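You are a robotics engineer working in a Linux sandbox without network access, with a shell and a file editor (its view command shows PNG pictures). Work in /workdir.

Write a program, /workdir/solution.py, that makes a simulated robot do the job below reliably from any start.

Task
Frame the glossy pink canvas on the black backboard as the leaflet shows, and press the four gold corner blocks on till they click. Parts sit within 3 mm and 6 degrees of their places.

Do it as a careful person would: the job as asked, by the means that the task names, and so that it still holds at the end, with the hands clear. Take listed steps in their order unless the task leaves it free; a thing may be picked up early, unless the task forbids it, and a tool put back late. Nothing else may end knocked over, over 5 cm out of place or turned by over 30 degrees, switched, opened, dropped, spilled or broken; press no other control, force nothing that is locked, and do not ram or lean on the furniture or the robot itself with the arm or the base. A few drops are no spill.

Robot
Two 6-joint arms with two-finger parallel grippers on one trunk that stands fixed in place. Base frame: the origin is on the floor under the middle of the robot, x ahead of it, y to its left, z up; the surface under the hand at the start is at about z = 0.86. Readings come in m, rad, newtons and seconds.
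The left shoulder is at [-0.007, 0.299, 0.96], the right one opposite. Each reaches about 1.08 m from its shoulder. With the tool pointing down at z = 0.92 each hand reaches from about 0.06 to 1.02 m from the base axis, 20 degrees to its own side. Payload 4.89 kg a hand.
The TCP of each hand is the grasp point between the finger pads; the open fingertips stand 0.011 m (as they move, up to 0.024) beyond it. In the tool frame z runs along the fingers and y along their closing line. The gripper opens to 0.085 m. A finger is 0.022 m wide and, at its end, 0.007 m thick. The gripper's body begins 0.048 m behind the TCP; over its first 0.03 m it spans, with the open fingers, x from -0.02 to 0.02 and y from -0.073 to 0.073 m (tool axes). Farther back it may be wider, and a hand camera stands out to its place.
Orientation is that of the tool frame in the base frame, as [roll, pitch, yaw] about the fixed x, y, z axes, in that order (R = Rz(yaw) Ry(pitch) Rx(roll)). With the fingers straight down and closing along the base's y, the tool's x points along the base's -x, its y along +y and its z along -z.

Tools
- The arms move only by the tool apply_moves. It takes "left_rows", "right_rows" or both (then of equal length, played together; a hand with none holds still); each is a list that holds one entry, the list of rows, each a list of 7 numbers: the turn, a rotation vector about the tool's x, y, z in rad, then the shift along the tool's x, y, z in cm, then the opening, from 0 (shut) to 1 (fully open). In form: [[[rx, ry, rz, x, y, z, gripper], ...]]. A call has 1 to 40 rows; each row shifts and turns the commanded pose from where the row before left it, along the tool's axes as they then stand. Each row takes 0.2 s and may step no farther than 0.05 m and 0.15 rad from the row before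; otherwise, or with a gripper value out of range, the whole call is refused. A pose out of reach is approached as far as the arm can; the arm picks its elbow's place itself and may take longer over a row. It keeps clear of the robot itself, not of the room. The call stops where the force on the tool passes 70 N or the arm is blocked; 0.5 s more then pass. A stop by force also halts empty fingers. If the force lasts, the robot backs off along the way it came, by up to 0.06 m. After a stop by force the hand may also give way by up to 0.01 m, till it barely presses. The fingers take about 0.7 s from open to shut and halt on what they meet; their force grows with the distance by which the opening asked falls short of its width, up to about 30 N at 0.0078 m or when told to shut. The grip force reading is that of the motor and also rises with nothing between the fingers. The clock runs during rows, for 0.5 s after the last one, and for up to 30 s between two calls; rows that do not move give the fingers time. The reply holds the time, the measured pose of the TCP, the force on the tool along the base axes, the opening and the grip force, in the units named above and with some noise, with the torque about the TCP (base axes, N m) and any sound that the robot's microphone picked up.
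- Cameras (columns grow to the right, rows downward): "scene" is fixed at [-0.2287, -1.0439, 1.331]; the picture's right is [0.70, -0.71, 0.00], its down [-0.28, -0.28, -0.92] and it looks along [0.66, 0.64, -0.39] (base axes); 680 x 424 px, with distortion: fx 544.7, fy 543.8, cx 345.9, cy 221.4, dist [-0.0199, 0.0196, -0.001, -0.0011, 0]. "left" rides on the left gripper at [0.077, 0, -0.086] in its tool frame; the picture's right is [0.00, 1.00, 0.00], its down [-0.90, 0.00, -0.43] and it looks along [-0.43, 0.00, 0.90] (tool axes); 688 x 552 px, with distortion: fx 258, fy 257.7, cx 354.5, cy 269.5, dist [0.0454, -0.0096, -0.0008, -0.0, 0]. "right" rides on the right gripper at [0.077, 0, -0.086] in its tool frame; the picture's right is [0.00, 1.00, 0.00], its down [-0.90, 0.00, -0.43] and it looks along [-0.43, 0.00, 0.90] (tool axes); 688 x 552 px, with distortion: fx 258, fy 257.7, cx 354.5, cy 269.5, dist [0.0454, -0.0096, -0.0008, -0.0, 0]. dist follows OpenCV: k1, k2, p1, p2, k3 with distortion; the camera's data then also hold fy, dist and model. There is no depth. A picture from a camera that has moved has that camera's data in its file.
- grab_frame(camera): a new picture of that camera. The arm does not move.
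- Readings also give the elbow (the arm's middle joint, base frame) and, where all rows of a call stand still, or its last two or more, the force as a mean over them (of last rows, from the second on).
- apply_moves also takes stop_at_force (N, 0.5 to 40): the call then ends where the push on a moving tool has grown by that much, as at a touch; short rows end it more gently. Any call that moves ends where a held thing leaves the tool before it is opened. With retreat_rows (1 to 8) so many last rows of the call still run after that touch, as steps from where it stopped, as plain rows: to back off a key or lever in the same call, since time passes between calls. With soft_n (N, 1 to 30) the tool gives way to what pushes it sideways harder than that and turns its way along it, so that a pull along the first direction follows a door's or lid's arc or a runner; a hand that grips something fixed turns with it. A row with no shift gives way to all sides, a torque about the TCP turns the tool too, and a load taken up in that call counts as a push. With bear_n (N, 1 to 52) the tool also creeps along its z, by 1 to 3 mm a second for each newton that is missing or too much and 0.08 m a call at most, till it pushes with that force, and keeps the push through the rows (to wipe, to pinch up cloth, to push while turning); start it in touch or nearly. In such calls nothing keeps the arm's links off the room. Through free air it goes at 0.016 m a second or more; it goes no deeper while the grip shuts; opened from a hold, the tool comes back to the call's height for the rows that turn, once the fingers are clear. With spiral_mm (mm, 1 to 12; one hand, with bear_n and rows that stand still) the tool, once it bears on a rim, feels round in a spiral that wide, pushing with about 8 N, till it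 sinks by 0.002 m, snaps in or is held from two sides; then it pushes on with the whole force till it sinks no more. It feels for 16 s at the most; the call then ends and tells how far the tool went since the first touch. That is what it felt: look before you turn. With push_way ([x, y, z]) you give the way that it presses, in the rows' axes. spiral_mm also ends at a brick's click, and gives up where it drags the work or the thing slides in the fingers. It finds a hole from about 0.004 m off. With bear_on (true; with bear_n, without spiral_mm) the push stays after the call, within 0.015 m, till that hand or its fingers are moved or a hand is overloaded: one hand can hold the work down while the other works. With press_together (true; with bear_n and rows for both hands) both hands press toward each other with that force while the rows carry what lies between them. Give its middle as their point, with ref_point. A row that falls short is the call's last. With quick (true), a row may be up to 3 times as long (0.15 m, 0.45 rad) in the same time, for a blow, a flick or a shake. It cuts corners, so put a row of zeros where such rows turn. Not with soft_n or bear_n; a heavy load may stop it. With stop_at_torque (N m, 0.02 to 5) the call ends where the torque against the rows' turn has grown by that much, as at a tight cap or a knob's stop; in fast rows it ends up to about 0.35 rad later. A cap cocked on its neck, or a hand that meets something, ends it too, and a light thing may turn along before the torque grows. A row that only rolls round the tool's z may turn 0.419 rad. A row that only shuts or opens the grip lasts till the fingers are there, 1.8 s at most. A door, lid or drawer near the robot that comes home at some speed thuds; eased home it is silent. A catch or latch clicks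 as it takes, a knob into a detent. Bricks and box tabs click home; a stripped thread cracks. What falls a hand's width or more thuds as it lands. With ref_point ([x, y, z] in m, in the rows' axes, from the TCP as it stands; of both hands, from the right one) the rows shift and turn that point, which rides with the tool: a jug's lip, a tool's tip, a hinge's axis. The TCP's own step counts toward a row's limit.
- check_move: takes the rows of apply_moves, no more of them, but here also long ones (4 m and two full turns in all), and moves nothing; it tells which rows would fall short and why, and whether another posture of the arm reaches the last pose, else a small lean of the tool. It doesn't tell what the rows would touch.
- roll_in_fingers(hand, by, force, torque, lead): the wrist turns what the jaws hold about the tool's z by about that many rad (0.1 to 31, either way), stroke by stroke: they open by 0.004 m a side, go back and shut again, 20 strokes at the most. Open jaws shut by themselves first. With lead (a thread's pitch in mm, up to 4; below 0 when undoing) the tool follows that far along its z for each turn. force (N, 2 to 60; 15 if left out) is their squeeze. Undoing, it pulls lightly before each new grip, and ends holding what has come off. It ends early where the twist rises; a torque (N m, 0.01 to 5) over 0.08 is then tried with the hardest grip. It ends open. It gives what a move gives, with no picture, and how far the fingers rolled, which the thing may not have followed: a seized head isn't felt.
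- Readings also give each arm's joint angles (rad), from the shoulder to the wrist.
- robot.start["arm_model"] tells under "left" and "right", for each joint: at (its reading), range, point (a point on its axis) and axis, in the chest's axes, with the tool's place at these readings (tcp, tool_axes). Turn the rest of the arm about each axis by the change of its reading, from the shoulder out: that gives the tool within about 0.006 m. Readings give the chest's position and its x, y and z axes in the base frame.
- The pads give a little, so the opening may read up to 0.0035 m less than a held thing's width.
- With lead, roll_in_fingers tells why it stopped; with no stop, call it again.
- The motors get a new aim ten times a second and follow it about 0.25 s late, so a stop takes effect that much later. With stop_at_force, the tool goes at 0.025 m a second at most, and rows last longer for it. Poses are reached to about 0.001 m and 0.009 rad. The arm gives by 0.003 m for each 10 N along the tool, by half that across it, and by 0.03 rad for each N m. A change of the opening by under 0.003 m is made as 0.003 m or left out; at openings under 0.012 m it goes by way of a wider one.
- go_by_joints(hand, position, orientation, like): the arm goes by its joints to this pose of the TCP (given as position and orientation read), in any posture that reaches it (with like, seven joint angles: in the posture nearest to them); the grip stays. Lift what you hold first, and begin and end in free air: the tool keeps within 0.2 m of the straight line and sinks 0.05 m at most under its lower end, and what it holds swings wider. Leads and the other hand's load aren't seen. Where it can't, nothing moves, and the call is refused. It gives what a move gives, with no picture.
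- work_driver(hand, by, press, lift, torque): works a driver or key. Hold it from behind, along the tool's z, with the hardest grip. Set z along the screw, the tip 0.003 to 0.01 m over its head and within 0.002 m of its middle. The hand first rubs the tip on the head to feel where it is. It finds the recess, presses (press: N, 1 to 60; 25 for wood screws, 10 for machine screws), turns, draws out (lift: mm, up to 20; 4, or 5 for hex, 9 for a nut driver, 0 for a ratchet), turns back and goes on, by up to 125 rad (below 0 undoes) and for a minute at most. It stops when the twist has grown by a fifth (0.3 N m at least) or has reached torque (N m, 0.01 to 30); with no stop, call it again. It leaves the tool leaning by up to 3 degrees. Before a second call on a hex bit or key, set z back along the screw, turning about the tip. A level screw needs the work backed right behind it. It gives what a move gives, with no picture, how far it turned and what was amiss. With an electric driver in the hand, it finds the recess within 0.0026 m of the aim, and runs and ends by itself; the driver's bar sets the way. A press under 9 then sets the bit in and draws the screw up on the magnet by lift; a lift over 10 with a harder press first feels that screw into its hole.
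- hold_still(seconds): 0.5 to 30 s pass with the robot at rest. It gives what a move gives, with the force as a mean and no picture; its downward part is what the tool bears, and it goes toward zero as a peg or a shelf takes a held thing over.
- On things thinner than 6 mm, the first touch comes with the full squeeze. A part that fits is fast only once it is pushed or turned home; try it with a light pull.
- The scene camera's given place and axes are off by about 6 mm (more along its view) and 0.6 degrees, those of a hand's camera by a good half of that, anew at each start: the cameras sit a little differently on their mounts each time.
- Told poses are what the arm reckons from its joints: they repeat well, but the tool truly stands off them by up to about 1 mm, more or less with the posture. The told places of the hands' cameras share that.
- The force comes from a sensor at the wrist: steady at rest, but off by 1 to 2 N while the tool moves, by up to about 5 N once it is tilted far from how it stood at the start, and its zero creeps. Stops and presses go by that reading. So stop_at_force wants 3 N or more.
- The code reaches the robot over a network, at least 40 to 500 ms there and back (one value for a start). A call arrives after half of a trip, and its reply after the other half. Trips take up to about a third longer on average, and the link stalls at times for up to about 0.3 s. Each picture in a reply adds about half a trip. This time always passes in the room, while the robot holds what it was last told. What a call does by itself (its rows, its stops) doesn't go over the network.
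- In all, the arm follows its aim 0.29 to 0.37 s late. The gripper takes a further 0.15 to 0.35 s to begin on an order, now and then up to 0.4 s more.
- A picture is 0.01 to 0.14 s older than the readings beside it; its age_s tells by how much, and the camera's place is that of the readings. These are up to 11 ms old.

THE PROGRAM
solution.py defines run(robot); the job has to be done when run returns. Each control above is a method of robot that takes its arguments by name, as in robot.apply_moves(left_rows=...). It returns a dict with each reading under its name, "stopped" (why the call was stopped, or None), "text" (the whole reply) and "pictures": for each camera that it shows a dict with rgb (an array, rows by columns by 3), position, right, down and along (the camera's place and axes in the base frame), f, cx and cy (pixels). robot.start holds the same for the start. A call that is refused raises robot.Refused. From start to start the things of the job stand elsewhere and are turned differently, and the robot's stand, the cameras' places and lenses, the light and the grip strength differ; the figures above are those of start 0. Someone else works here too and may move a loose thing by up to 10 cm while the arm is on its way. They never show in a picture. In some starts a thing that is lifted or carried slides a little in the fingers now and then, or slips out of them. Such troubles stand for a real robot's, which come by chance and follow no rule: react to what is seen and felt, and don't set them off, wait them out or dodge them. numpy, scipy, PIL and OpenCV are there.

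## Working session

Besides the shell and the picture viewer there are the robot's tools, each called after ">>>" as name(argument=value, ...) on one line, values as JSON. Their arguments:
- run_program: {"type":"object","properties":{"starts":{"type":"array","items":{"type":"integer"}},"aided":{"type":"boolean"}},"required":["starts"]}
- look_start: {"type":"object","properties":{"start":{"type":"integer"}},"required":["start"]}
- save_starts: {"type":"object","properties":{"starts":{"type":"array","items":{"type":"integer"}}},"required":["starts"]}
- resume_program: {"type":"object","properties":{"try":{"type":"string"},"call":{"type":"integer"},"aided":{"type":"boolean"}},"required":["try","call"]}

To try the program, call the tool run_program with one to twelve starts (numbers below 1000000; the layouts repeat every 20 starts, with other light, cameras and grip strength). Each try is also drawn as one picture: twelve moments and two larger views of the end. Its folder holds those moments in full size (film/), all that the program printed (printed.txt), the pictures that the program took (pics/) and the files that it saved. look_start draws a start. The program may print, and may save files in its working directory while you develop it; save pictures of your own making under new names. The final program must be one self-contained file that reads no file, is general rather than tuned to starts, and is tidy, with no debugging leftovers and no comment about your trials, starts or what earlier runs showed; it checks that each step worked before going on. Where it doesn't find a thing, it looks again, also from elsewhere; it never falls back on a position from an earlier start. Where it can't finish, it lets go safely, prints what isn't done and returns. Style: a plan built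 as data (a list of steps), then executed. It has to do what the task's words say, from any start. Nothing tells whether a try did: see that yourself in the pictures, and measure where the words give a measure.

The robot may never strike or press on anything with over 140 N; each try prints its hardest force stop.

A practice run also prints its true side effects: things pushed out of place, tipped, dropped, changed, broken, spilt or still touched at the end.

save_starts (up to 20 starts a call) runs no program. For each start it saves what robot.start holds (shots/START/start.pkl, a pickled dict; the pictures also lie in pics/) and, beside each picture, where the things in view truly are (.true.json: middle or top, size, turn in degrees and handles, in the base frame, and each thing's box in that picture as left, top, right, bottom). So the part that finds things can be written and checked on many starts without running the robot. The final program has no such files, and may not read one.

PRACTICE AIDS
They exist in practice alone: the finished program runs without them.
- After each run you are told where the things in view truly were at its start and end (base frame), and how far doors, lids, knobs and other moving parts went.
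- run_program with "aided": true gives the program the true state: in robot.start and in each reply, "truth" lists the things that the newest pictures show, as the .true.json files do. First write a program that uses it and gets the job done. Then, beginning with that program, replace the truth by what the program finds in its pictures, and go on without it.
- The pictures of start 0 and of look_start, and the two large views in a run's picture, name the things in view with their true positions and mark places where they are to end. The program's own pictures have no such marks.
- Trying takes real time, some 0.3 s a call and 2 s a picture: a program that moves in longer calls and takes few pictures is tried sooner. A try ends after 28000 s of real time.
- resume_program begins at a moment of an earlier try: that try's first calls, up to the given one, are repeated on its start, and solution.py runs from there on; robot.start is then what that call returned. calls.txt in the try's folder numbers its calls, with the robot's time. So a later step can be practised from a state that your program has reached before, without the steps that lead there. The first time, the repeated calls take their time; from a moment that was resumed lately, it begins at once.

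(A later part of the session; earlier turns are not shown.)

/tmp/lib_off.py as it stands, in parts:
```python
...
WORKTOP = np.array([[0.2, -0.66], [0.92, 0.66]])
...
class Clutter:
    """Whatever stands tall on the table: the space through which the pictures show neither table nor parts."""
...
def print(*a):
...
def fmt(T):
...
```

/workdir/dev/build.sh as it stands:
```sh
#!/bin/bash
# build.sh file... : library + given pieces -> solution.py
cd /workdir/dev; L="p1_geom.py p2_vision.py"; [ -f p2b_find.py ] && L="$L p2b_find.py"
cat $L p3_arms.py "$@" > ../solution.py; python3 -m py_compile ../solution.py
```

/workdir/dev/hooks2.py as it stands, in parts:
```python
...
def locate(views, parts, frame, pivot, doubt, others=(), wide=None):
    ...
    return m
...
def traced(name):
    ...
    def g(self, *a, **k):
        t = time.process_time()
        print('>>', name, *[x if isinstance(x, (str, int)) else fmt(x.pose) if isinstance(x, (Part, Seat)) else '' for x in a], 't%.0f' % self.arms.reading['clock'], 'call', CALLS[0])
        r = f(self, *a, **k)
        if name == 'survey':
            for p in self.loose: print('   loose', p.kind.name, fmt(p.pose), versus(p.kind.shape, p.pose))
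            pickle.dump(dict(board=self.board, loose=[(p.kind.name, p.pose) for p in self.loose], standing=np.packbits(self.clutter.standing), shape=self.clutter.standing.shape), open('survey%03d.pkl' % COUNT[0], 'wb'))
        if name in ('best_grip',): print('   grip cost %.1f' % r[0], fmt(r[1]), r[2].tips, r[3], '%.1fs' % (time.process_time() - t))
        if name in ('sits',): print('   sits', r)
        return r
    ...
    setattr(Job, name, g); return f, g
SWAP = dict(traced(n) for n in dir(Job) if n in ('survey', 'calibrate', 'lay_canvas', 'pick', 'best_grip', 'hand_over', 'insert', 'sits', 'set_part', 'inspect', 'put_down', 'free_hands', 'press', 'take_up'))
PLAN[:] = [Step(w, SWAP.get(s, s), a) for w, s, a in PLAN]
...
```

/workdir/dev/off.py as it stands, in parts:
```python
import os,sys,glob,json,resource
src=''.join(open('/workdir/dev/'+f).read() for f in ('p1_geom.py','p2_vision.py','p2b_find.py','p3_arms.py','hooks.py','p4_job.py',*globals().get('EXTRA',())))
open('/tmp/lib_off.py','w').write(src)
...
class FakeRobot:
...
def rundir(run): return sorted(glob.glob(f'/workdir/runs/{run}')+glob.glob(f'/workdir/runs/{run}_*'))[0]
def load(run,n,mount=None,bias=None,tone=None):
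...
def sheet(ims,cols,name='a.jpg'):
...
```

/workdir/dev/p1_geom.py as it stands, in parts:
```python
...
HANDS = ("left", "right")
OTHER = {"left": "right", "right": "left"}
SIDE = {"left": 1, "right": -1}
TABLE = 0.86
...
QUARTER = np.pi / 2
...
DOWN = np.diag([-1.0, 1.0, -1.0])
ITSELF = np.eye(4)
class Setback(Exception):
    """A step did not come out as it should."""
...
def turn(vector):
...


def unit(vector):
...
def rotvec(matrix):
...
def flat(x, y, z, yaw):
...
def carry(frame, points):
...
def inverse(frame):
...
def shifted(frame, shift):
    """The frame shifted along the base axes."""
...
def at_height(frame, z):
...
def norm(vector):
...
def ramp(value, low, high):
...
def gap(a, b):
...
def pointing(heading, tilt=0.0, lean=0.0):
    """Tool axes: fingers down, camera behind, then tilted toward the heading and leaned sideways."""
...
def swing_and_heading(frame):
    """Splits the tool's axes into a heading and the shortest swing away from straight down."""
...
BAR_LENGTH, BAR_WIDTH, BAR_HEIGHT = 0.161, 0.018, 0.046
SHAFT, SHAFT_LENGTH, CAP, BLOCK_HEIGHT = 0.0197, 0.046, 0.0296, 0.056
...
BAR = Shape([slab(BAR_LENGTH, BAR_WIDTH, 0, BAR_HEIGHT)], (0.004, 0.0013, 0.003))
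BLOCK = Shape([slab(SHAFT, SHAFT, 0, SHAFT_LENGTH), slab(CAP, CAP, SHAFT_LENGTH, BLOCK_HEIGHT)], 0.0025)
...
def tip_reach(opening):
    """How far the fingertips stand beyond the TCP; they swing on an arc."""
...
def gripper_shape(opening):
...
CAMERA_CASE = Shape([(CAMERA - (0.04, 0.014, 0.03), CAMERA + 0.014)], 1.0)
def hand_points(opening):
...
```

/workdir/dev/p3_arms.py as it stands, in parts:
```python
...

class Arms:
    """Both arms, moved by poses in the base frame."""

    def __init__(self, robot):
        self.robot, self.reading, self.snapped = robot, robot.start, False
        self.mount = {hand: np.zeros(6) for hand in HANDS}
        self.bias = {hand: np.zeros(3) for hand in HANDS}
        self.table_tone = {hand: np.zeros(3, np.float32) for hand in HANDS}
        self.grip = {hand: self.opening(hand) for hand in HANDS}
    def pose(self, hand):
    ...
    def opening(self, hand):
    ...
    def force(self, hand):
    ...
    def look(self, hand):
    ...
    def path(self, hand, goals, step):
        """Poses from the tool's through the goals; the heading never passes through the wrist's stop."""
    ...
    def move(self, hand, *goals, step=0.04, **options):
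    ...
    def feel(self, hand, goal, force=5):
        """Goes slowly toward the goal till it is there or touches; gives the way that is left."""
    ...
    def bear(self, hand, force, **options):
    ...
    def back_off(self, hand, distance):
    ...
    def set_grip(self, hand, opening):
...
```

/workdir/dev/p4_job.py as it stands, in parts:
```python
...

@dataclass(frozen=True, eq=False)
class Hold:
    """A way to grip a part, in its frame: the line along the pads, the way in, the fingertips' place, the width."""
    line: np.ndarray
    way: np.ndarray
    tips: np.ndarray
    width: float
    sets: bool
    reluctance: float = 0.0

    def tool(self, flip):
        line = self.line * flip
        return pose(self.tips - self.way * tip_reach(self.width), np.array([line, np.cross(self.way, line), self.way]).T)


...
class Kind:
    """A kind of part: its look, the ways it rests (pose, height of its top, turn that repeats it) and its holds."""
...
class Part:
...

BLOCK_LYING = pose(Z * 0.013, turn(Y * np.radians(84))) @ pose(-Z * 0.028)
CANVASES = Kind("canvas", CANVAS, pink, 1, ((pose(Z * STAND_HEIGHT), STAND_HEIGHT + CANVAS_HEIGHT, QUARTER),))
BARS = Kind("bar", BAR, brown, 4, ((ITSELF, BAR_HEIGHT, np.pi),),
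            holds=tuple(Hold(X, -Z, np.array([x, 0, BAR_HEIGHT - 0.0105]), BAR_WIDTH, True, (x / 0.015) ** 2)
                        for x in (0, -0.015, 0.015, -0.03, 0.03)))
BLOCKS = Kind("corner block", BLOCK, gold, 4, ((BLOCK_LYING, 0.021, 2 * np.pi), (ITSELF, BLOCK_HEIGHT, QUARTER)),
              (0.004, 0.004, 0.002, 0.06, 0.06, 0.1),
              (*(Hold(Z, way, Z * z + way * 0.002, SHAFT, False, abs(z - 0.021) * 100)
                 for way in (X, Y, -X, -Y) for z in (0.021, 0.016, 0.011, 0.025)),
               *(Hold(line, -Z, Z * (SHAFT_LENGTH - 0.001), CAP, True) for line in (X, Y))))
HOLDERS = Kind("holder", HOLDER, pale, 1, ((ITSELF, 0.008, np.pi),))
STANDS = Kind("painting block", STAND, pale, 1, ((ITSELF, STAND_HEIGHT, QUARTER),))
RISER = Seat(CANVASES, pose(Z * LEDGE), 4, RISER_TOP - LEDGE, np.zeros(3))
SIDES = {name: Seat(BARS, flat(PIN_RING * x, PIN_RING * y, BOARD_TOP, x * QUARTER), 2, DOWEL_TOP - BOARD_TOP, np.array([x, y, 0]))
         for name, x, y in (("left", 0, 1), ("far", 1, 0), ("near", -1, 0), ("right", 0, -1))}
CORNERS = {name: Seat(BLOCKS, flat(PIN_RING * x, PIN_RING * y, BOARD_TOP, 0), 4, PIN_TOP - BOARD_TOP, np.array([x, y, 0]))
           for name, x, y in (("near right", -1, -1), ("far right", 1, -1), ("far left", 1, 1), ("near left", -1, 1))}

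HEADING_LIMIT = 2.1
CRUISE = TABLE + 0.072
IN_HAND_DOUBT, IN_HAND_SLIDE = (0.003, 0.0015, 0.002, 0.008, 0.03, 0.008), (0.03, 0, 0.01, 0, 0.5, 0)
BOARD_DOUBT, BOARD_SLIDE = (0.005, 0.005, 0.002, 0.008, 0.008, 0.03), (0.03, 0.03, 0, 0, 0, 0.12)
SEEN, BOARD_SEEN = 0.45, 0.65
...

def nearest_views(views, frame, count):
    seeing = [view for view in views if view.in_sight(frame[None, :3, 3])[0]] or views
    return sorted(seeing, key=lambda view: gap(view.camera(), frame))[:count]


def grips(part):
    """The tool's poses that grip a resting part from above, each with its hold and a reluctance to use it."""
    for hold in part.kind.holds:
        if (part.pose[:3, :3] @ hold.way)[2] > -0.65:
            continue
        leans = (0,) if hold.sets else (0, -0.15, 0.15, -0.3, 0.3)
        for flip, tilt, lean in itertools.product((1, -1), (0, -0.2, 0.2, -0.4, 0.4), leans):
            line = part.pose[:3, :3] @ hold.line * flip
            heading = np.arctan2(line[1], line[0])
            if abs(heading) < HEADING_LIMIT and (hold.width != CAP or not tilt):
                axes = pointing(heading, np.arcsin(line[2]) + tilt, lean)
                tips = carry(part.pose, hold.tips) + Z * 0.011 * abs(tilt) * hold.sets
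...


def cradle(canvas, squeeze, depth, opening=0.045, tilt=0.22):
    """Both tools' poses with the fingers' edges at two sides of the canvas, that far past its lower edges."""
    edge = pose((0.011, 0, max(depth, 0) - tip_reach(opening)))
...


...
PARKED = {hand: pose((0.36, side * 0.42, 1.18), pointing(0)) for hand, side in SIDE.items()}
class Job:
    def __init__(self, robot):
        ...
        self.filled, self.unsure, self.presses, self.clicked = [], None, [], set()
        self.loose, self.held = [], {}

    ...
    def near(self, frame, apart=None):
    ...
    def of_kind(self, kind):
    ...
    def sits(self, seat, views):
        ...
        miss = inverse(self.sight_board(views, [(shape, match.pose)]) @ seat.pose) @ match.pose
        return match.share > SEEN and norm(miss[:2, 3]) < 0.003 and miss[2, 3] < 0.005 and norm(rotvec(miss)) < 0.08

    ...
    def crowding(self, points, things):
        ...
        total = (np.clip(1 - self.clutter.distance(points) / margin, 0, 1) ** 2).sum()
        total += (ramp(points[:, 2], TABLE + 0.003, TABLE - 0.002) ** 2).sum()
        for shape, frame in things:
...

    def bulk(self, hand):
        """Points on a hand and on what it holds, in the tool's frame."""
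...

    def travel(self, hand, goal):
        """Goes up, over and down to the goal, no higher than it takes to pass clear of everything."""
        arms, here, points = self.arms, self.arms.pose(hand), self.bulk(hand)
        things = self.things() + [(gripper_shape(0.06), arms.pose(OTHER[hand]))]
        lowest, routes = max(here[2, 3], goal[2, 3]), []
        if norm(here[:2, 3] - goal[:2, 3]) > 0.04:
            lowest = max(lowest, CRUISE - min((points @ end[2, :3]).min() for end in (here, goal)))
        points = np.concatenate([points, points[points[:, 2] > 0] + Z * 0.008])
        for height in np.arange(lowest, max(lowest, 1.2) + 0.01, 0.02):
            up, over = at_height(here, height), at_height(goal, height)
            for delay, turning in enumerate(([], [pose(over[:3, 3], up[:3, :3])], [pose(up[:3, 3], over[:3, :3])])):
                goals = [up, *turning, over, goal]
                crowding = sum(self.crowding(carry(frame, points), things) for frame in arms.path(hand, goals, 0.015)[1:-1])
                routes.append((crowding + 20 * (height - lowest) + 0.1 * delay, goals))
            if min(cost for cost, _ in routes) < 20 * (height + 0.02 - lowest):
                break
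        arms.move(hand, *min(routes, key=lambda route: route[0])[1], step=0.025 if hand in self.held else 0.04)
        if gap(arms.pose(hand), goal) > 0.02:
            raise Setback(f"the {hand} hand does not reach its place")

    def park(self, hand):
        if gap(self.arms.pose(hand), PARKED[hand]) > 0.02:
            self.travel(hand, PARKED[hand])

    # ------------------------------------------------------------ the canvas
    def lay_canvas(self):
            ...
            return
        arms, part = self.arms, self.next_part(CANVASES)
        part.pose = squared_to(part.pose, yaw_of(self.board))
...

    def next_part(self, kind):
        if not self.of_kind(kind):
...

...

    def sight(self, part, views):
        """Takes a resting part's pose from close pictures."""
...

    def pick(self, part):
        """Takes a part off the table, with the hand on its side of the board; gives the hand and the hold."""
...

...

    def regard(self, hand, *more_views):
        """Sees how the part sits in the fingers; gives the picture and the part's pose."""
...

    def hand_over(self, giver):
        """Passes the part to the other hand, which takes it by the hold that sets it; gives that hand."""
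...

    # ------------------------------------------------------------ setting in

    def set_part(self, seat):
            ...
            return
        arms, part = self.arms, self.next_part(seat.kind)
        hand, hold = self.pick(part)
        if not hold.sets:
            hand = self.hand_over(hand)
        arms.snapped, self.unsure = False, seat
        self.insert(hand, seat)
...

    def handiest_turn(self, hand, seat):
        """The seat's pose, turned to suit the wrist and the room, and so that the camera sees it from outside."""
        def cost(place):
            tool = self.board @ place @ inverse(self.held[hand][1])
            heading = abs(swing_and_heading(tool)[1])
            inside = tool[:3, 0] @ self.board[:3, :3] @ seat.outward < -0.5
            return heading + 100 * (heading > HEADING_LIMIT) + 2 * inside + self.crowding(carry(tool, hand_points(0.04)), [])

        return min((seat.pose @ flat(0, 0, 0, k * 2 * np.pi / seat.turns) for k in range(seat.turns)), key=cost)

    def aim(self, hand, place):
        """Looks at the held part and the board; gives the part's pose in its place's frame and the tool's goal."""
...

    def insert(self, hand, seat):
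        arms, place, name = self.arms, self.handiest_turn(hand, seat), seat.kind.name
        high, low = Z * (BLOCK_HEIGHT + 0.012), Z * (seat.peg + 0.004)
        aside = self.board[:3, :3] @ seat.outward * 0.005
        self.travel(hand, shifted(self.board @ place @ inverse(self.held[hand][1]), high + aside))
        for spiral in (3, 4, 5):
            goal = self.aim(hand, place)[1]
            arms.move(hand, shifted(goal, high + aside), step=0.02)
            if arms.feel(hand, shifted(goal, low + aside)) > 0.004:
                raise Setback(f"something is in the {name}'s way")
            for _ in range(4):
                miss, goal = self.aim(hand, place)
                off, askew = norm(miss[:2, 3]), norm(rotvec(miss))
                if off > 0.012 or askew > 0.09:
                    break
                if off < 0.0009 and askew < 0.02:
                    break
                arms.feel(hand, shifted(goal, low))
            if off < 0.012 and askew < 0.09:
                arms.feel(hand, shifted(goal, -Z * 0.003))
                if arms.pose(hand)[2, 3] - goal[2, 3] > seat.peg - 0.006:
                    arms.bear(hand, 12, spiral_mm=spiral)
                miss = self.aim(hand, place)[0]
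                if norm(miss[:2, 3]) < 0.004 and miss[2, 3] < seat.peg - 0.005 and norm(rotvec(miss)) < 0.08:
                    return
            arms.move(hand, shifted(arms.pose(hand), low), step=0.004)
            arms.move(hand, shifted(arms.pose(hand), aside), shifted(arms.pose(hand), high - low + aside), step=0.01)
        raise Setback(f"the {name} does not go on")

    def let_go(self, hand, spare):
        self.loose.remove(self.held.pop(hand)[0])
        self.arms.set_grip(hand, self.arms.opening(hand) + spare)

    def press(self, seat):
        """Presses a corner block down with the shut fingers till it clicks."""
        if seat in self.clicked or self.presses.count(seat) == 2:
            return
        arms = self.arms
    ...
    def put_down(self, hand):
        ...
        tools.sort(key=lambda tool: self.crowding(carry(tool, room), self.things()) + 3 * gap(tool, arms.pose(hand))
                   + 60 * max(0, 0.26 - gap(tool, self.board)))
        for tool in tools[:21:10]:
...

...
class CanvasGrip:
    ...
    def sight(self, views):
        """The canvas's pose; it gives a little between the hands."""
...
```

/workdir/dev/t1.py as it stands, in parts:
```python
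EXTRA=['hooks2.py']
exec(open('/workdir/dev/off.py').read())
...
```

```bash
cd /workdir/dev; cp p4_job.py old_p4_v2.py; python3 - <<'E'
s=open('p3_arms.py').read()
s+='''

def strain(hand, tool):
    """How near a pose of the tool comes to the ends of the arm's stretch, fold and roll; 0 well within them."""
    wrist = carry(tool, -Z * WRIST_TO_TCP) - ARM_BASE * (1, SIDE[hand], 1)
    radius = norm(wrist[:2])
    bearing = np.arctan2(wrist[1], wrist[0]) + SIDE[hand] * np.arcsin(WRIST_OFFSET / max(radius, WRIST_OFFSET))
    across = turn(Z * bearing) @ Y
    span = norm(wrist + across * SIDE[hand] * WRIST_OFFSET - unit(np.cross(tool[:3, 2], across)) * WRIST_LINK)
    roll = abs(swing_and_heading(tool)[1] - bearing)
    return 100 * sum(max(0, (value - easy) / (end - easy)) ** 2
                     for value, easy, end in ((span, 0.77, 0.815), (radius, 0.3, 0.23), (roll, 2.6, 3.0)))
'''
s=s.replace('''class Arms:''','''ARM_BASE, WRIST_OFFSET, WRIST_LINK, WRIST_TO_TCP = np.array([0.06, 0.42, 0.96]), 0.133, 0.1, 0.242


class Arms:''')
open('p3_arms.py','w').write(s)

s=open('p4_job.py').read()
def rep(a,b,n=1):
    global s
    assert s.count(a)>=1,a
    s=s.replace(a,b)
def between(a,b,new):
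    global s
    i=s.index(a); j=s.index(b,i); s=s[:i]+new+s[j:]

between('''    """A way to grip a part''','@dataclass(frozen=True, eq=False)\nclass Kind','''    """A way to grip a part, in its frame: the camera's side, the way in, the fingertips' place and the width."""
    side: np.ndarray
    way: np.ndarray
    tips: np.ndarray
    width: float
    sets: bool
    reluctance: float = 0.0

    @property
    def tool(self):
        return pose(self.tips - self.way * tip_reach(self.width), np.array([self.side, np.cross(self.way, self.side), self.way]).T)


''')
between('BARS = Kind(','HOLDERS = ','''BARS = Kind("bar", BAR, brown, 4, ((ITSELF, BAR_HEIGHT, np.pi),),
            holds=tuple(Hold(side, -Z, side * x + Z * (BAR_HEIGHT - 0.0105), BAR_WIDTH, True, (x / 0.015) ** 2 + 2 * (x > 0))
                        for side in (X, -X) for x in (-0.005, -0.017, 0.01, -0.03, 0.03)))
BLOCKS = Kind("corner block", BLOCK, gold, 4, ((BLOCK_LYING, 0.021, 2 * np.pi), (ITSELF, BLOCK_HEIGHT, QUARTER)),
              (0.004, 0.004, 0.002, 0.06, 0.06, 0.1),
              (*(Hold(side, way, Z * z + way * depth, SHAFT, False, abs(z - 0.021) * 100 + 4 * (depth < 0))
                 for side in (Z, -Z) for way in (X, Y, -X, -Y) for z in (0.021, 0.016, 0.011, 0.025) for depth in (0.002, -0.002)),
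               *(Hold(side, -Z, Z * SHAFT_LENGTH, CAP, True) for side in (X, Y, -X, -Y))))
''')
rep('HEADING_LIMIT = 2.1\n','')
between('def grips(part):','def cradle(','''def intrusion(points, things):
    """How much the points touch or enter the things; 0 with room all round."""
    total = 0.0
    for shape, frame in things:
        local = carry(inverse(frame), points)
        close = ((local > shape.boxes[:, 0].min(0) - 0.004) & (local < shape.boxes[:, 1].max(0) + 0.004)).all(1)
        total += (ramp(shape.distance(local[close]), 0.004, -0.001) ** 2).sum()
    return total


@lru_cache(maxsize=None)
def sweep(width, spare):
    """Points that a hand passes as it comes in with that much to spare and closes to the width."""
    wide, closed = hand_points(width + spare), hand_points(width)
    return np.concatenate([wide, wide[::3] - Z * 0.04, closed[closed[:, 2] > 0]])


def grips(part):
    """The tool's poses that grip a resting part from above, each with its hold and a reluctance to use it."""
    for hold in part.kind.holds:
        ahead = part.pose[:3, :3] @ -hold.side
        heading = np.arctan2(ahead[1], ahead[0])
        tilts = (0,) if hold.width == CAP else (0, -0.2, 0.2, -0.4, 0.4)
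        leans = (0,) if hold.sets else (0, -0.15, 0.15, -0.3, 0.3)
        if (part.pose[:3, :3] @ hold.way)[2] < -0.65:
            for tilt, lean in itertools.product(tilts, leans):
                axes = pointing(heading, np.arcsin(ahead[2]) + tilt, lean)
                tips = carry(part.pose, hold.tips) + Z * 0.011 * abs(tilt) * hold.sets
                over_cap = tilt * hold.side[2] > 0
                reluctance = hold.reluctance + (tilt / 0.2) ** 2 * (1 + over_cap) + (lean / 0.12) ** 2 + (heading / 2) ** 2
                yield pose(tips - axes[:, 2] * tip_reach(hold.width), axes), hold, reluctance


''')
rep('self.loose, self.held = [], {}','self.loose, self.held, self.misgrips = [], {}, []')
between('''        total += (ramp(points[:, 2], TABLE + 0.003''','    def bulk(','''        return total + (ramp(points[:, 2], TABLE + 0.003, TABLE - 0.002) ** 2).sum() + intrusion(points, things)

''')
between('    def travel(self','    def park(','''    def travel(self, hand, goal):
        """Goes up, over and down to the goal, on a route that is clear of everything and within the arm's reach."""
        arms, here, points = self.arms, self.arms.pose(hand), self.bulk(hand)
        things = self.things() + [(gripper_shape(0.06), arms.pose(OTHER[hand]))]
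        lowest, routes = min(here[2, 3], goal[2, 3]), []
        if norm(here[:2, 3] - goal[:2, 3]) > 0.04:
            lowest = max(lowest, CRUISE - min((points @ end[2, :3]).min() for end in (here, goal)))
        usual = max(lowest, here[2, 3], goal[2, 3])
        heights = [*np.arange(usual, lowest - 0.001, -0.04), *np.arange(usual + 0.02, 1.21, 0.02)]
        points = np.concatenate([points, points[points[:, 2] > 0] + Z * 0.008])
        for height in sorted(heights, key=lambda height: abs(height - usual)):
            detour = 20 * abs(height - usual)
            up, over = (at_height(end, max(height, end[2, 3])) for end in (here, goal))
            for delay, turning in enumerate(([], [pose(over[:3, 3], up[:3, :3])], [pose(up[:3, 3], over[:3, :3])])):
                if all(cost > detour + 0.1 * delay for cost, _ in routes):
                    goals = [up, *turning, over, goal]
                    frames = arms.path(hand, goals, 0.015)[1:-1]
                    crowding = sum(self.crowding(carry(frame, points), things) for frame in frames)
                    routes.append((crowding + max(strain(hand, frame) for frame in frames) + detour + 0.1 * delay, goals))
        arms.move(hand, *min(routes, key=lambda route: route[0])[1], step=0.025 if hand in self.held else 0.04)
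        if gap(arms.pose(hand), goal) > 0.02:
            raise Setback(f"the {hand} hand does not reach its place")

''')
rep("arms, part = self.arms, self.next_part(CANVASES)","arms, part = self.arms, self.next_part(RISER)")
between('    def next_part(','    def sight(self, part','''    def next_part(self, seat):
        """Of the loose parts that suit the seat, the one that is easiest to take."""
        parts = self.of_kind(seat.kind)
        if not parts:
            raise Setback(f"no {seat.kind.name} is to be seen")
        return min(parts, key=lambda part: self.best_grip(part, seat).cost if seat.kind.holds else 0)

    def best_grip(self, part, seat, hands=HANDS):
        """The grip that crowds the neighbours least, strains no arm and has not failed before."""
        things, choices, best = self.near(part.pose, part), [], None
        over_seat = pose(carry(self.board @ seat.pose, Z * 0.13), DOWN)
        for (tool, hold, reluctance), hand in itertools.product(grips(part), hands):
            reluctance += 5 * gap(tool, PARKED[hand]) + strain(hand if hold.sets else OTHER[hand], over_seat)
            reluctance += 8 * sum(gap(tool, other) < 0.012 and norm(rotvec(inverse(tool) @ other)) < 0.25 for other in self.misgrips)
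            choices += [Grip(reluctance + tightness, hand, tool, hold, spare)
                        for spare, tightness in ((0.016, 0), (0.011, 1), (0.007, 3))]
        if not choices:
            raise Setback(f"the {part.kind.name} lies where it can't be gripped")
        for grip in sorted(choices, key=lambda grip: grip.cost):
            if best and grip.cost > best.cost:
                break
            cost = grip.cost + strain(grip.hand, grip.tool) + strain(grip.hand, grip.tool @ pose(-Z * 0.09))
            if not best or cost < best.cost:
                cost += self.crowding(carry(grip.tool, sweep(grip.hold.width, grip.spare)), things)
                best = grip._replace(cost=cost) if not best or cost < best.cost else best
        return best

''')
between('    def pick(self','    def regard(','''    def pick(self, part, seat):
        """Takes a part off the table, looking twice on the way in; gives the grip."""
        arms, grip, views = self.arms, self.best_grip(part, seat), []
        hand = grip.hand
        self.park(OTHER[hand])
        for distance in (0.09, 0.04):
            grip, before = self.best_grip(part, seat, [hand]), part.pose
            arms.grip[hand] = grip.hold.width + grip.spare
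            self.travel(hand, grip.tool @ pose(-Z * distance))
            views.append(arms.look(hand))
            self.sight(part, views)
        tool = shifted(grip.tool, carry(part.pose, grip.hold.tips) - carry(before, grip.hold.tips))
        self.misgrips.append(tool)
        arms.move(hand, tool @ pose(-Z * 0.03))
        if arms.feel(hand, tool) > 0.006:
            raise Setback(f"something is in the way at the {part.kind.name}")
        if arms.reading["stopped"]:
            arms.back_off(hand, 0.001)
        self.close_on(hand, part, grip.hold, part.pose)
        self.misgrips.pop()
        arms.back_off(hand, 0.04)
        self.regard(hand)
        return grip

    def close_on(self, hand, part, hold, frame):
        """Shuts the fingers, which square the part between them, and notes how it then sits there."""
        width = self.arms.set_grip(hand, 0)
        if abs(width - hold.width) > 0.003:
            self.arms.set_grip(hand, max(width, hold.width) + 0.01)
            raise Setback(f"the fingers did not close on the {part.kind.name}")
        in_tool = inverse(self.arms.pose(hand)) @ frame
        side = in_tool[:3, :3] @ hold.side
        axes = turn(Y * np.arctan2(-side[2], side[0])) @ hold.tool[:3, :3].T
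        self.held[hand] = part, pose(carry(in_tool, hold.tips) * (1, 0, 1) - axes @ hold.tips, axes)

''')
between('    def hand_over(','    # ------------------------------------------------------------ setting in','''    def meeting(self, giver):
        """Where to hold a part out, and the hold by which the other hand takes it there to set it."""
        part, in_tool = self.held[giver]
        giving, taker = inverse(in_tool), OTHER[giver]
        giving_hand = [(gripper_shape(self.arms.opening(giver)), giving), (CAMERA_CASE, giving)]
        choices = []
        for hold in (hold for hold in part.kind.holds if hold.sets):
            down, across = unit(giving[:3, 2] + hold.way), unit(giving[:3, 2] - hold.way) * SIDE[giver]
            axes = np.array([np.cross(across, down), -across, -down])
            clash = intrusion(carry(hold.tool, sweep(hold.width, TAKING_SPARE)), giving_hand)
            choices.append((hold.reluctance + clash + 2 * (axes @ hold.side)[0], hold, axes))
        _, hold, axes = min(choices, key=lambda choice: choice[0])
        tools = {giver: giving, taker: hold.tool @ pose(-Z * 0.1)}
        points = np.concatenate([carry(tool, hand_points(0.05)[::3]) for tool in (*tools.values(), hold.tool)])

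        def cost(shown):
            place, spin = carry(shown, hold.tips), norm(rotvec(shown[:3, :3] @ axes.T))
            over_board = max(0, 0.2 - norm((place - self.board[:3, 3])[:2]))
            return (30 * place[2] + 30 * over_board + 5 * gap(shown, self.arms.pose(giver)) + 3 * spin
                    + sum(strain(hand, shown @ tool) for hand, tool in tools.items())
                    + self.crowding(carry(shown, points), self.near(shown)))

        places = itertools.product((0.42, 0.48, 0.54), np.arange(-0.24, 0.3, 0.06), TABLE + np.array([0.11, 0.14, 0.18]), (0, -0.7, 0.7))
        return min((flat(*place) @ pose(-axes @ hold.tips, axes) for place in places), key=cost), hold

    def hand_over(self, giver):
        """Passes the part to the other hand, which takes it by the hold that sets it; gives that hand."""
        arms, taker = self.arms, OTHER[giver]
        (part, in_tool), (shown, hold) = self.held[giver], self.meeting(giver)
        self.travel(giver, shown @ inverse(in_tool))
        frame = self.regard(giver)[1]
        arms.grip[taker] = hold.width + TAKING_SPARE
        self.travel(taker, frame @ hold.tool @ pose(-Z * 0.1))
        arms.move(taker, frame @ hold.tool @ pose(-Z * 0.035), step=0.02)
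        view = arms.look(taker)
        frame, share, _ = locate([view], [(part.kind.shape, ITSELF)], self.regard(giver, view)[1],
                                 view.tool @ pose(Z * 0.055), (0.003, 0.003, 0.002, 0.015, 0.015, 0.015))
        if share < SEEN or arms.feel(taker, frame @ hold.tool) > 0.004:
            raise Setback(f"the {taker} hand does not get at the {part.kind.name}")
        self.close_on(taker, part, hold, frame)
        del self.held[giver]
        arms.set_grip(giver, arms.opening(giver) + 0.022)
        arms.back_off(giver, 0.07)
        self.park(giver)
        return taker

''')
rep('''self.next_part(seat.kind)
        hand, hold = self.pick(part)
        if not hold.sets:
            hand = self.hand_over(hand)
''','''self.next_part(seat)
        grip = self.pick(part, seat)
        hand = grip.hand if grip.hold.sets else self.hand_over(grip.hand)
''')
between('''            heading = abs(swing_and_heading(tool)[1])''','''        return min((seat.pose''','''            inside = tool[:3, 0] @ self.board[:3, :3] @ seat.outward < -0.5
            return (abs(swing_and_heading(tool)[1]) + 2 * inside + strain(hand, shifted(tool, Z * 0.07))
                    + self.crowding(carry(tool, hand_points(0.04)), []))

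''')
between('    def insert(self','    def let_go(','''    def insert(self, hand, seat):
        """Comes down just outside the seat, moves in over the pegs by sight, and sinks the part onto them."""
        arms, place, name = self.arms, self.handiest_turn(hand, seat), seat.kind.name
        high, low = Z * (BLOCK_HEIGHT + 0.012), Z * (seat.peg + 0.006)
        aside = self.board[:3, :3] @ seat.outward * 0.005
        self.travel(hand, shifted(self.board @ place @ inverse(self.held[hand][1]), high + aside))
        for spiral in (2, 3, 5):
            goal = self.aim(hand, place)[1]
            arms.move(hand, shifted(goal, high + aside), step=0.02)
            if arms.feel(hand, shifted(goal, low + aside)) > 0.004:
                raise Setback(f"something is in the {name}'s way")
            for _ in range(4):
                miss, goal = self.aim(hand, place)
                if not within(miss, 0.012, 0.09) or within(miss, 0.0012, 0.015):
                    break
                arms.feel(hand, shifted(goal, low))
            if within(miss, 0.004, 0.09) and self.sink(hand, seat, place, goal, spiral):
                return
            arms.back_off(hand, 0.002 + max(arms.force(hand)[2], 0) * GIVE)
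            if arms.feel(hand, at_height(arms.pose(hand), goal[2, 3] + low[2]), 6) > 0.006:
                return
            arms.move(hand, shifted(arms.pose(hand), aside), shifted(arms.pose(hand), high - low + aside), step=0.01)
        raise Setback(f"the {name} does not go on")

    def sink(self, hand, seat, place, goal, spiral):
        """Lowers the part onto its pegs: by touch, then with a push, then feeling round; tells whether it is on."""
        arms, deep = self.arms, seat.peg - 0.007
        arms.feel(hand, shifted(goal, -Z * 0.003))
        for search in ({}, {"spiral_mm": spiral}):
            if arms.pose(hand)[2, 3] - goal[2, 3] > deep:
                arms.bear(hand, 11, **search)
        if arms.snapped:
            return True
        miss = self.aim(hand, place)[0]
        return within(miss, 0.005, 0.1) and miss[2, 3] < deep + 0.002

''')
rep('''def nearest_views(''','''def within(miss, distance, angle):
    """Whether a pose is off by less than that sideways and turned by less than that."""
    return norm(miss[:2, 3]) < distance and norm(rotvec(miss)) < angle


def nearest_views(''')
rep("norm(miss[:2, 3]) < 0.003 and miss[2, 3] < 0.005 and norm(rotvec(miss)) < 0.08","within(miss, 0.003, 0.08) and miss[2, 3] < 0.005")
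rep('''BLOCK_LYING = ''','''class Grip(NamedTuple):
    """A hand's pose for a hold on a resting part, with the room between the part and the open fingers."""
    cost: float
    hand: str
    tool: np.ndarray
    hold: Hold
    spare: float


BLOCK_LYING = ''')
rep("CRUISE = TABLE + 0.072\n","CRUISE, TAKING_SPARE, GIVE = TABLE + 0.072, 0.016, 0.0003\n")
rep("""                   + 60 * max(0, 0.26 - gap(tool, self.board)))""","""                   + 60 * max(0, 0.26 - gap(tool, self.board)) + strain(hand, shifted(tool, Z * 0.1) @ upright))""")
open('p4_job.py','w').write(s)

s=open('hooks2.py').read()
s=s.replace("print('   grip cost %.1f' % r[0], fmt(r[1]), r[2].tips, r[3],","print('   grip cost %.1f' % r.cost, r.hand, fmt(r.tool), r.hold.tips, r.spare,")
s=s.replace("if name in ('sits',): print('   sits', r)","if name in ('sits', 'sink'): print('  ', name, r)\n        if name == 'meeting': print('   meeting', fmt(r[0]), r[1].side, r[1].tips, '%.1fs' % (time.process_time() - t))")
s=s.replace("'take_up')","'meeting', 'sink')")
open('hooks2.py','w').write(s)
E
grep -n "force(self" -A2 p3_arms.py; grep -n "mean force" ../runs/012_start1/log.txt | head -2
```

```text
25:    def force(self, hand):
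26-        return np.array(self.reading.get(hand + "_mean force", self.reading[hand + "_wrist_force"]))
27-
```

```bash
cd /workdir/dev; ./build.sh hooks.py p4_job.py hooks2.py; cat > /tmp/a.py <<'E'
EXTRA=['hooks2.py']
exec(open('/workdir/dev/off.py').read())
def job_from(run,k=0):
    f=sorted(glob.glob(rundir(run)+'/survey*.pkl'))[k]; d=pickle.load(open(f,'rb')); n=int(f[-7:-4])
    v=load(run,n+1); j=Job(FakeRobot(v.reading)); j.board=d['board']; K={k.name:k for k in (CANVASES,BARS,BLOCKS,HOLDERS,STANDS)}
    j.loose=[Part(K[a],b) for a,b in d['loose']]; c=Clutter.__new__(Clutter)
    c.standing=np.unpackbits(d['standing'])[:np.prod(d['shape'])].reshape(d['shape']).astype(bool); c.room=ndimage.distance_transform_edt(~c.standing)*c.STEP; j.clutter=c
    return j
E
cp /tmp/a.py t5.py; cat >> /tmp/a.py <<'E'
for s in (2,4,6,8):
    j=job_from(f'012_start{s}'); print('start',s,fmt(j.board))
    j.loose=[p for p in j.loose if p.kind is not CANVASES]
    for p in j.of_kind(BARS): g=j.best_grip(p,SIDES['far'])
    for p in j.of_kind(BLOCKS):
        g=j.best_grip(p,CORNERS['far right'])
        j.held={g.hand:(p,inverse(g.tool)@p.pose)}; j.arms.reading={**j.arms.reading,g.hand+'_opening':.02,g.hand+'_position':g.tool[:3,3]}
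        j.meeting(g.hand); j.held={}
E
python3 /tmp/a.py | grep -v '>>' | sed 's/  */ /g'
```

```text
start 2 [ 456.9 -105.2 860. ] rpy[ 0. 0. -2.]
 grip cost 1.7 right [ 506.7 -294.6 919.4] rpy[-180. -0.1 -176.2] [0.005 0. 0.0355] 0.016 0.0s
 grip cost 14.8 right [ 415.5 -404.1 920.2] rpy[-180. 11.4 179.1] [-0.03 0. 0.0355] 0.016 0.1s
 grip cost 2.5 right [ 446.3 -340.5 918.9] rpy[-180. -0.1 -179. ] [0.005 0. 0.0355] 0.011 0.0s
 grip cost 1.8 right [ 485.2 -246.6 920. ] rpy[180. -0.1 173.5] [-0.005 0. 0.0355] 0.016 0.0s
 grip cost 1.9 left [496. 354.6 893.6] rpy[-180. -9.3 -120.9] [0.002 0. 0.021] 0.016 0.1s
 meeting [480. 332.5 937.5] rpy[ -0.1 45. -90.1] [-0. -1. -0.] [0. 0. 0.046] 0.2s
 grip cost 1.9 left [468.9 277.5 894.4] rpy[180. 4. 123.5] [0.002 0. 0.021] 0.016 0.1s
 meeting [480. 272.5 937.5] rpy[ 2.4 44.9 -86.6] [-0. -1. -0.] [0. 0. 0.046] 0.2s
 grip cost 2.6 right [ 656.8 -124.8 893.4] rpy[180. -7.3 152. ] [0.002 0. 0.021] 0.016 0.1s
 meeting [540. 87.5 937.5] rpy[-1.1 45. 88.4] [0. 1. 0.] [0. 0. 0.046] 0.2s
 grip cost 6.3 left [722. 42.9 893. ] rpy[-171.4 -9.3 -118.1] [0.002 0. 0.021] 0.016 0.1s
 meeting [540. 152.5 937.5] rpy[ -7.6 44.5 -100.8] [-0. -1. -0.] [0. 0. 0.046] 0.2s
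start 4 [ 405.2 -148. 860. ] rpy[0. 0. 1.9]
 grip cost 1.9 right [ 462.4 -421.4 919.8] rpy[-180. -0.1 -170.2] [0.005 0. 0.0355] 0.016 0.0s
 grip cost 1.6 right [ 459.4 -345.6 919.3] rpy[180. 0. 173.3] [-0.005 0. 0.0355] 0.016 0.0s
 grip cost 122.1 right [ 367.7 -476.7 920.7] rpy[180. 11.5 179. ] [-0.03 0. 0.0355] 0.007 0.1s
 grip cost 1.7 right [ 455.6 -287.7 919.4] rpy[-180. -0.1 -172.8] [0.005 0. 0.0355] 0.016 0.0s
 grip cost 1.7 left [405.2 257.2 893.7] rpy[-180. 5.8 -176.7] [0.002 0. 0.021] 0.016 0.1s
 meeting [420. 272.5 937.5] rpy[ -0.7 45. -90.9] [-0. -1. -0.] [0. 0. 0.046] 0.2s
 grip cost 2.6 right [ 583.6 -130.9 893.8] rpy[180. -7.3 118. ] [0.002 0. 0.021] 0.016 0.1s
 meeting [540. -32.5 937.5] rpy[ 0. 45. 90.1] [0. 1. 0.] [0. 0. 0.046] 0.2s
 grip cost 3.4 right [656.9 -14.7 894.2] rpy[-180. -7.7 -100.9] [0.002 0. 0.021] 0.016 0.1s
 meeting [540. -32.5 937.5] rpy[ 0.1 45. 90.1] [0. 1. 0.] [0. 0. 0.046] 0.2s
 grip cost 1.8 left [327. 211.8 893.4] rpy[-180. 5.5 -163.3] [0.002 0. 0.021] 0.016 0.1s
 meeting [420. 212.5 937.5] rpy[ 0.9 45. -88.7] [-0. -1. -0.] [0. 0. 0.046] 0.2s
start 6 [ 500.3 -145.7 860. ] rpy[0. 0. 3.7]
 grip cost 1.6 right [ 495.3 -393.3 919.6] rpy[-180. -0.1 -179.5] [0.005 0. 0.0355] 0.016 0.0s
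 grip cost 1.6 right [ 500.2 -345.6 919.6] rpy[ 180. -0. -177.9] [0.005 0. 0.0355] 0.016 0.0s
 grip cost 32.6 right [ 587.3 -443.3 921.1] rpy[-180. -11.4 176.6] [-0.017 0. 0.0355] 0.011 0.1s
 grip cost 1.8 right [ 525.6 -300.1 919.7] rpy[-180. 0.2 -178.7] [0.005 0. 0.0355] 0.016 0.0s
 grip cost 1.8 left [466.9 228.4 892.5] rpy[-180. -9.7 -156.8] [0.002 0. 0.021] 0.016 0.1s
 meeting [480. 212.5 937.5] rpy[ 1.5 45. -87.9] [-0. -1. -0.] [0. 0. 0.046] 0.2s
 grip cost 5.5 left [ 694.7 -128.4 893.4] rpy[171.4 -2.7 105.4] [0.002 0. 0.021] 0.016 0.1s
 meeting [540. 92.5 937.5] rpy[ 6.2 44.7 -81.2] [-0. -1. -0.] [0. 0. 0.046] 0.2s
 grip cost 6.1 left [752.4 -4.9 897.2] rpy[-180. 9.8 125.7] [0.002 0. 0.021] 0.016 0.1s
 meeting [540. 89.1 934.4] rpy[ -9. 38.4 -104.3] [-0. -1. -0.] [0. 0. 0.046] 0.2s
 grip cost 14.4 left [743.4 110.7 892.7] rpy[162.8 7. 177.9] [0.002 0. 0.016] 0.016 0.3s
 meeting [540. 89.3 934.5] rpy[ 13.2 37.6 -69. ] [-0. -1. -0.] [0. 0. 0.046] 0.2s
start 8 [408.5 13.5 860. ] rpy[0. 0. 0.9]
 grip cost 2.0 right [ 403.4 -146.1 919. ] rpy[180. 0.2 178.1] [-0.005 0. 0.0355] 0.016 0.0s
 grip cost 1.9 right [ 434.8 -205.8 917.5] rpy[-180. -0.1 -168.4] [0.005 0. 0.0355] 0.016 0.0s
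 grip cost 1.8 right [ 403. -279.7 919.7] rpy[-180. -0.1 -167.9] [0.005 0. 0.0355] 0.016 0.0s
 grip cost 3.4 right [601.8 -22.1 918.7] rpy[180. -0. 89.6] [-0.005 0. 0.0355] 0.016 0.0s
 grip cost 2.4 left [622.6 173.7 899.7] rpy[-180. 6.3 -143.6] [0.002 0. 0.021] 0.016 0.1s
 meeting [540. 212.5 937.5] rpy[ 0.6 45. -89.2] [-0. -1. -0.] [0. 0. 0.046] 0.2s
 grip cost 10.6 left [515.8 346.2 901.8] rpy[-171.4 8.6 157.2] [-0.002 0. 0.025] 0.016 0.4s
 meeting [480. 329.2 934.4] rpy[ -8.8 38.5 -104. ] [-0. -1. -0.] [0. 0. 0.046] 0.2s
 grip cost 5.8 left [530.2 391.6 893.2] rpy[171.4 5.4 132.9] [0.002 0. 0.021] 0.016 0.1s
 meeting [480. 329.2 934.4] rpy[ 5.6 39. -81.1] [-0. -1. -0.] [0. 0. 0.046] 0.2s
 grip cost 3.1 left [635.3 239.5 899.9] rpy[-180. 5.2 -157.9] [0.002 0. 0.021] 0.016 0.1s
 meeting [540. 212.5 937.5] rpy[ 0.8 45. -88.9] [-0. -1. -0.] [0. 0. 0.046] 0.2s
```

```bash
cd /workdir/dev; cat > /tmp/a.py <<'E'
exec(open('/workdir/dev/t5.py').read())
ims=[]
for s in (4,6):
    j=job_from(f'012_start{s}')
    p=min(j.of_kind(BARS),key=lambda p:p.pose[1,3]); j.loose=[p]
    g=j.best_grip(p,SIDES['far']); pts=carry(g.tool,sweep(g.hold.width,g.spare))
    print('strain',strain(g.hand,g.tool),strain(g.hand,g.tool@pose(-Z*.09)),'crowd',j.crowding(pts,[]),'min clutter dist',j.clutter.distance(pts).min(), pts[j.clutter.distance(pts).argmin()])
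    vox=np.argwhere(j.clutter.standing)*.006+(*WORKTOP[0],j.clutter.FOOT); vox=vox[vox[:,1]<-.3]
    im=np.full((600,1000,3),255,np.uint8)
    for P_,c in ((vox,(0,0,255)),(pts,(255,0,0)),(carry(p.pose,BAR.skin),(0,128,0))):
        for q in P_:
            cv2.circle(im,(int((-q[1]-.3)*1200),int((.75-q[0])*1200)),1,c,-1); cv2.circle(im,(500+int((-q[1]-.3)*1200),int((1.25-q[2])*1200)),1,c,-1)
    v=load(f'012_start{s}',2); ims.append(np.hstack([im,cv2.resize(v.rgb[:,:,::-1],(748,600))]))
sheet([cv2.resize(i,None,fx=.8,fy=.8,interpolation=cv2.INTER_AREA) for i in ims],1)
E
python3 /tmp/a.py | grep -v '>>' | sed 's/  */ /g'
```

```text
 grip cost 122.1 right [ 367.7 -476.7 920.7] rpy[180. 11.5 179. ] [-0.03 0. 0.0355] 0.007 0.1s
strain 24.29079154737798 55.272837135468976 crowd 31.198124115304978 min clutter dist 0.000549156833293381 [ 0.3855 -0.512 1.006 ]
 grip cost 32.6 right [ 587.3 -443.3 921.1] rpy[-180. -11.4 176.6] [-0.017 0. 0.0355] 0.011 0.1s
strain 0 0 crowd 27.631734485822637 min clutter dist 0.0 [ 0.5889 -0.5053 0.9812]
```

View /workdir/v/a.jpg

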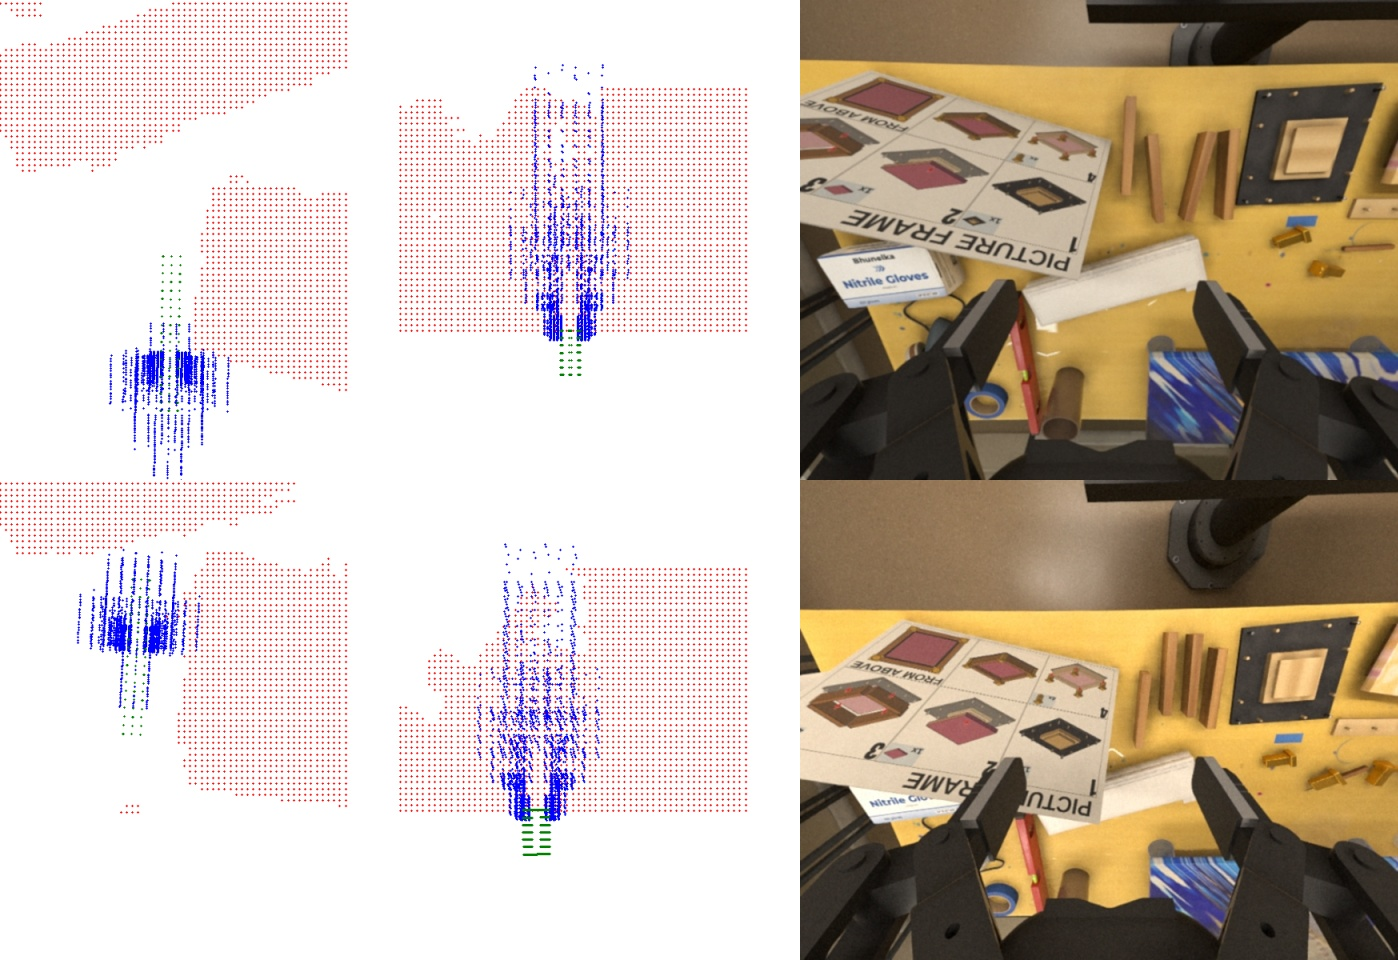

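```bash
cd /workdir/dev; python3 - <<'E'
s=open('p4_job.py').read()
a=s.index("        tilts = (0,) if hold.width == CAP"); b=s.index("                axes = pointing(heading, np.arcsin(ahead[2])")
s=s[:a]+'''        slants = [(0, 0)] if hold.width == CAP else itertools.product((0, -0.2, 0.2, -0.4, 0.4), (0, -0.15, 0.15, -0.3, 0.3))
        if (part.pose[:3, :3] @ hold.way)[2] < -0.65:
            for tilt, lean in slants:
'''+s[b:]
s=s.replace("""                reluctance = hold.reluctance + (tilt / 0.2) ** 2 * (1 + over_cap) + (lean / 0.12) ** 2 + (heading / 2) ** 2
                yield pose(tips - axes[:, 2] * tip_reach(hold.width), axes), hold, reluctance
""","""                slant = (tilt / 0.2) ** 2 * (1 + over_cap) + (lean / 0.12) ** 2 * (1 + hold.sets)
                yield pose(tips - axes[:, 2] * tip_reach(hold.width), axes), hold, hold.reluctance + slant + (heading / 2) ** 2
""")
open('p4_job.py','w').write(s)
E
python3 /tmp/a.py | grep -v '>>' | sed 's/  */ /g'; ./build.sh hooks.py p4_job.py hooks2.py
```

```text
 grip cost 27.4 left [ 363.7 -469.5 920.5] rpy[-162.8 22.9 179. ] [-0.03 0. 0.0355] 0.016 0.4s
strain 0 0 crowd 0.28992325807287267 min clutter dist 0.014022574200636196 [ 0.3789 -0.5 0.9113]
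 grip cost 14.0 right [ 582.8 -439.5 919.1] rpy[-171.4 0. 176.6] [-0.017 0. 0.0355] 0.011 0.2s
strain 0 0 crowd 6.8973675730341455 min clutter dist 0.005432422962513363 [ 0.5595 -0.4926 0.9729]
```

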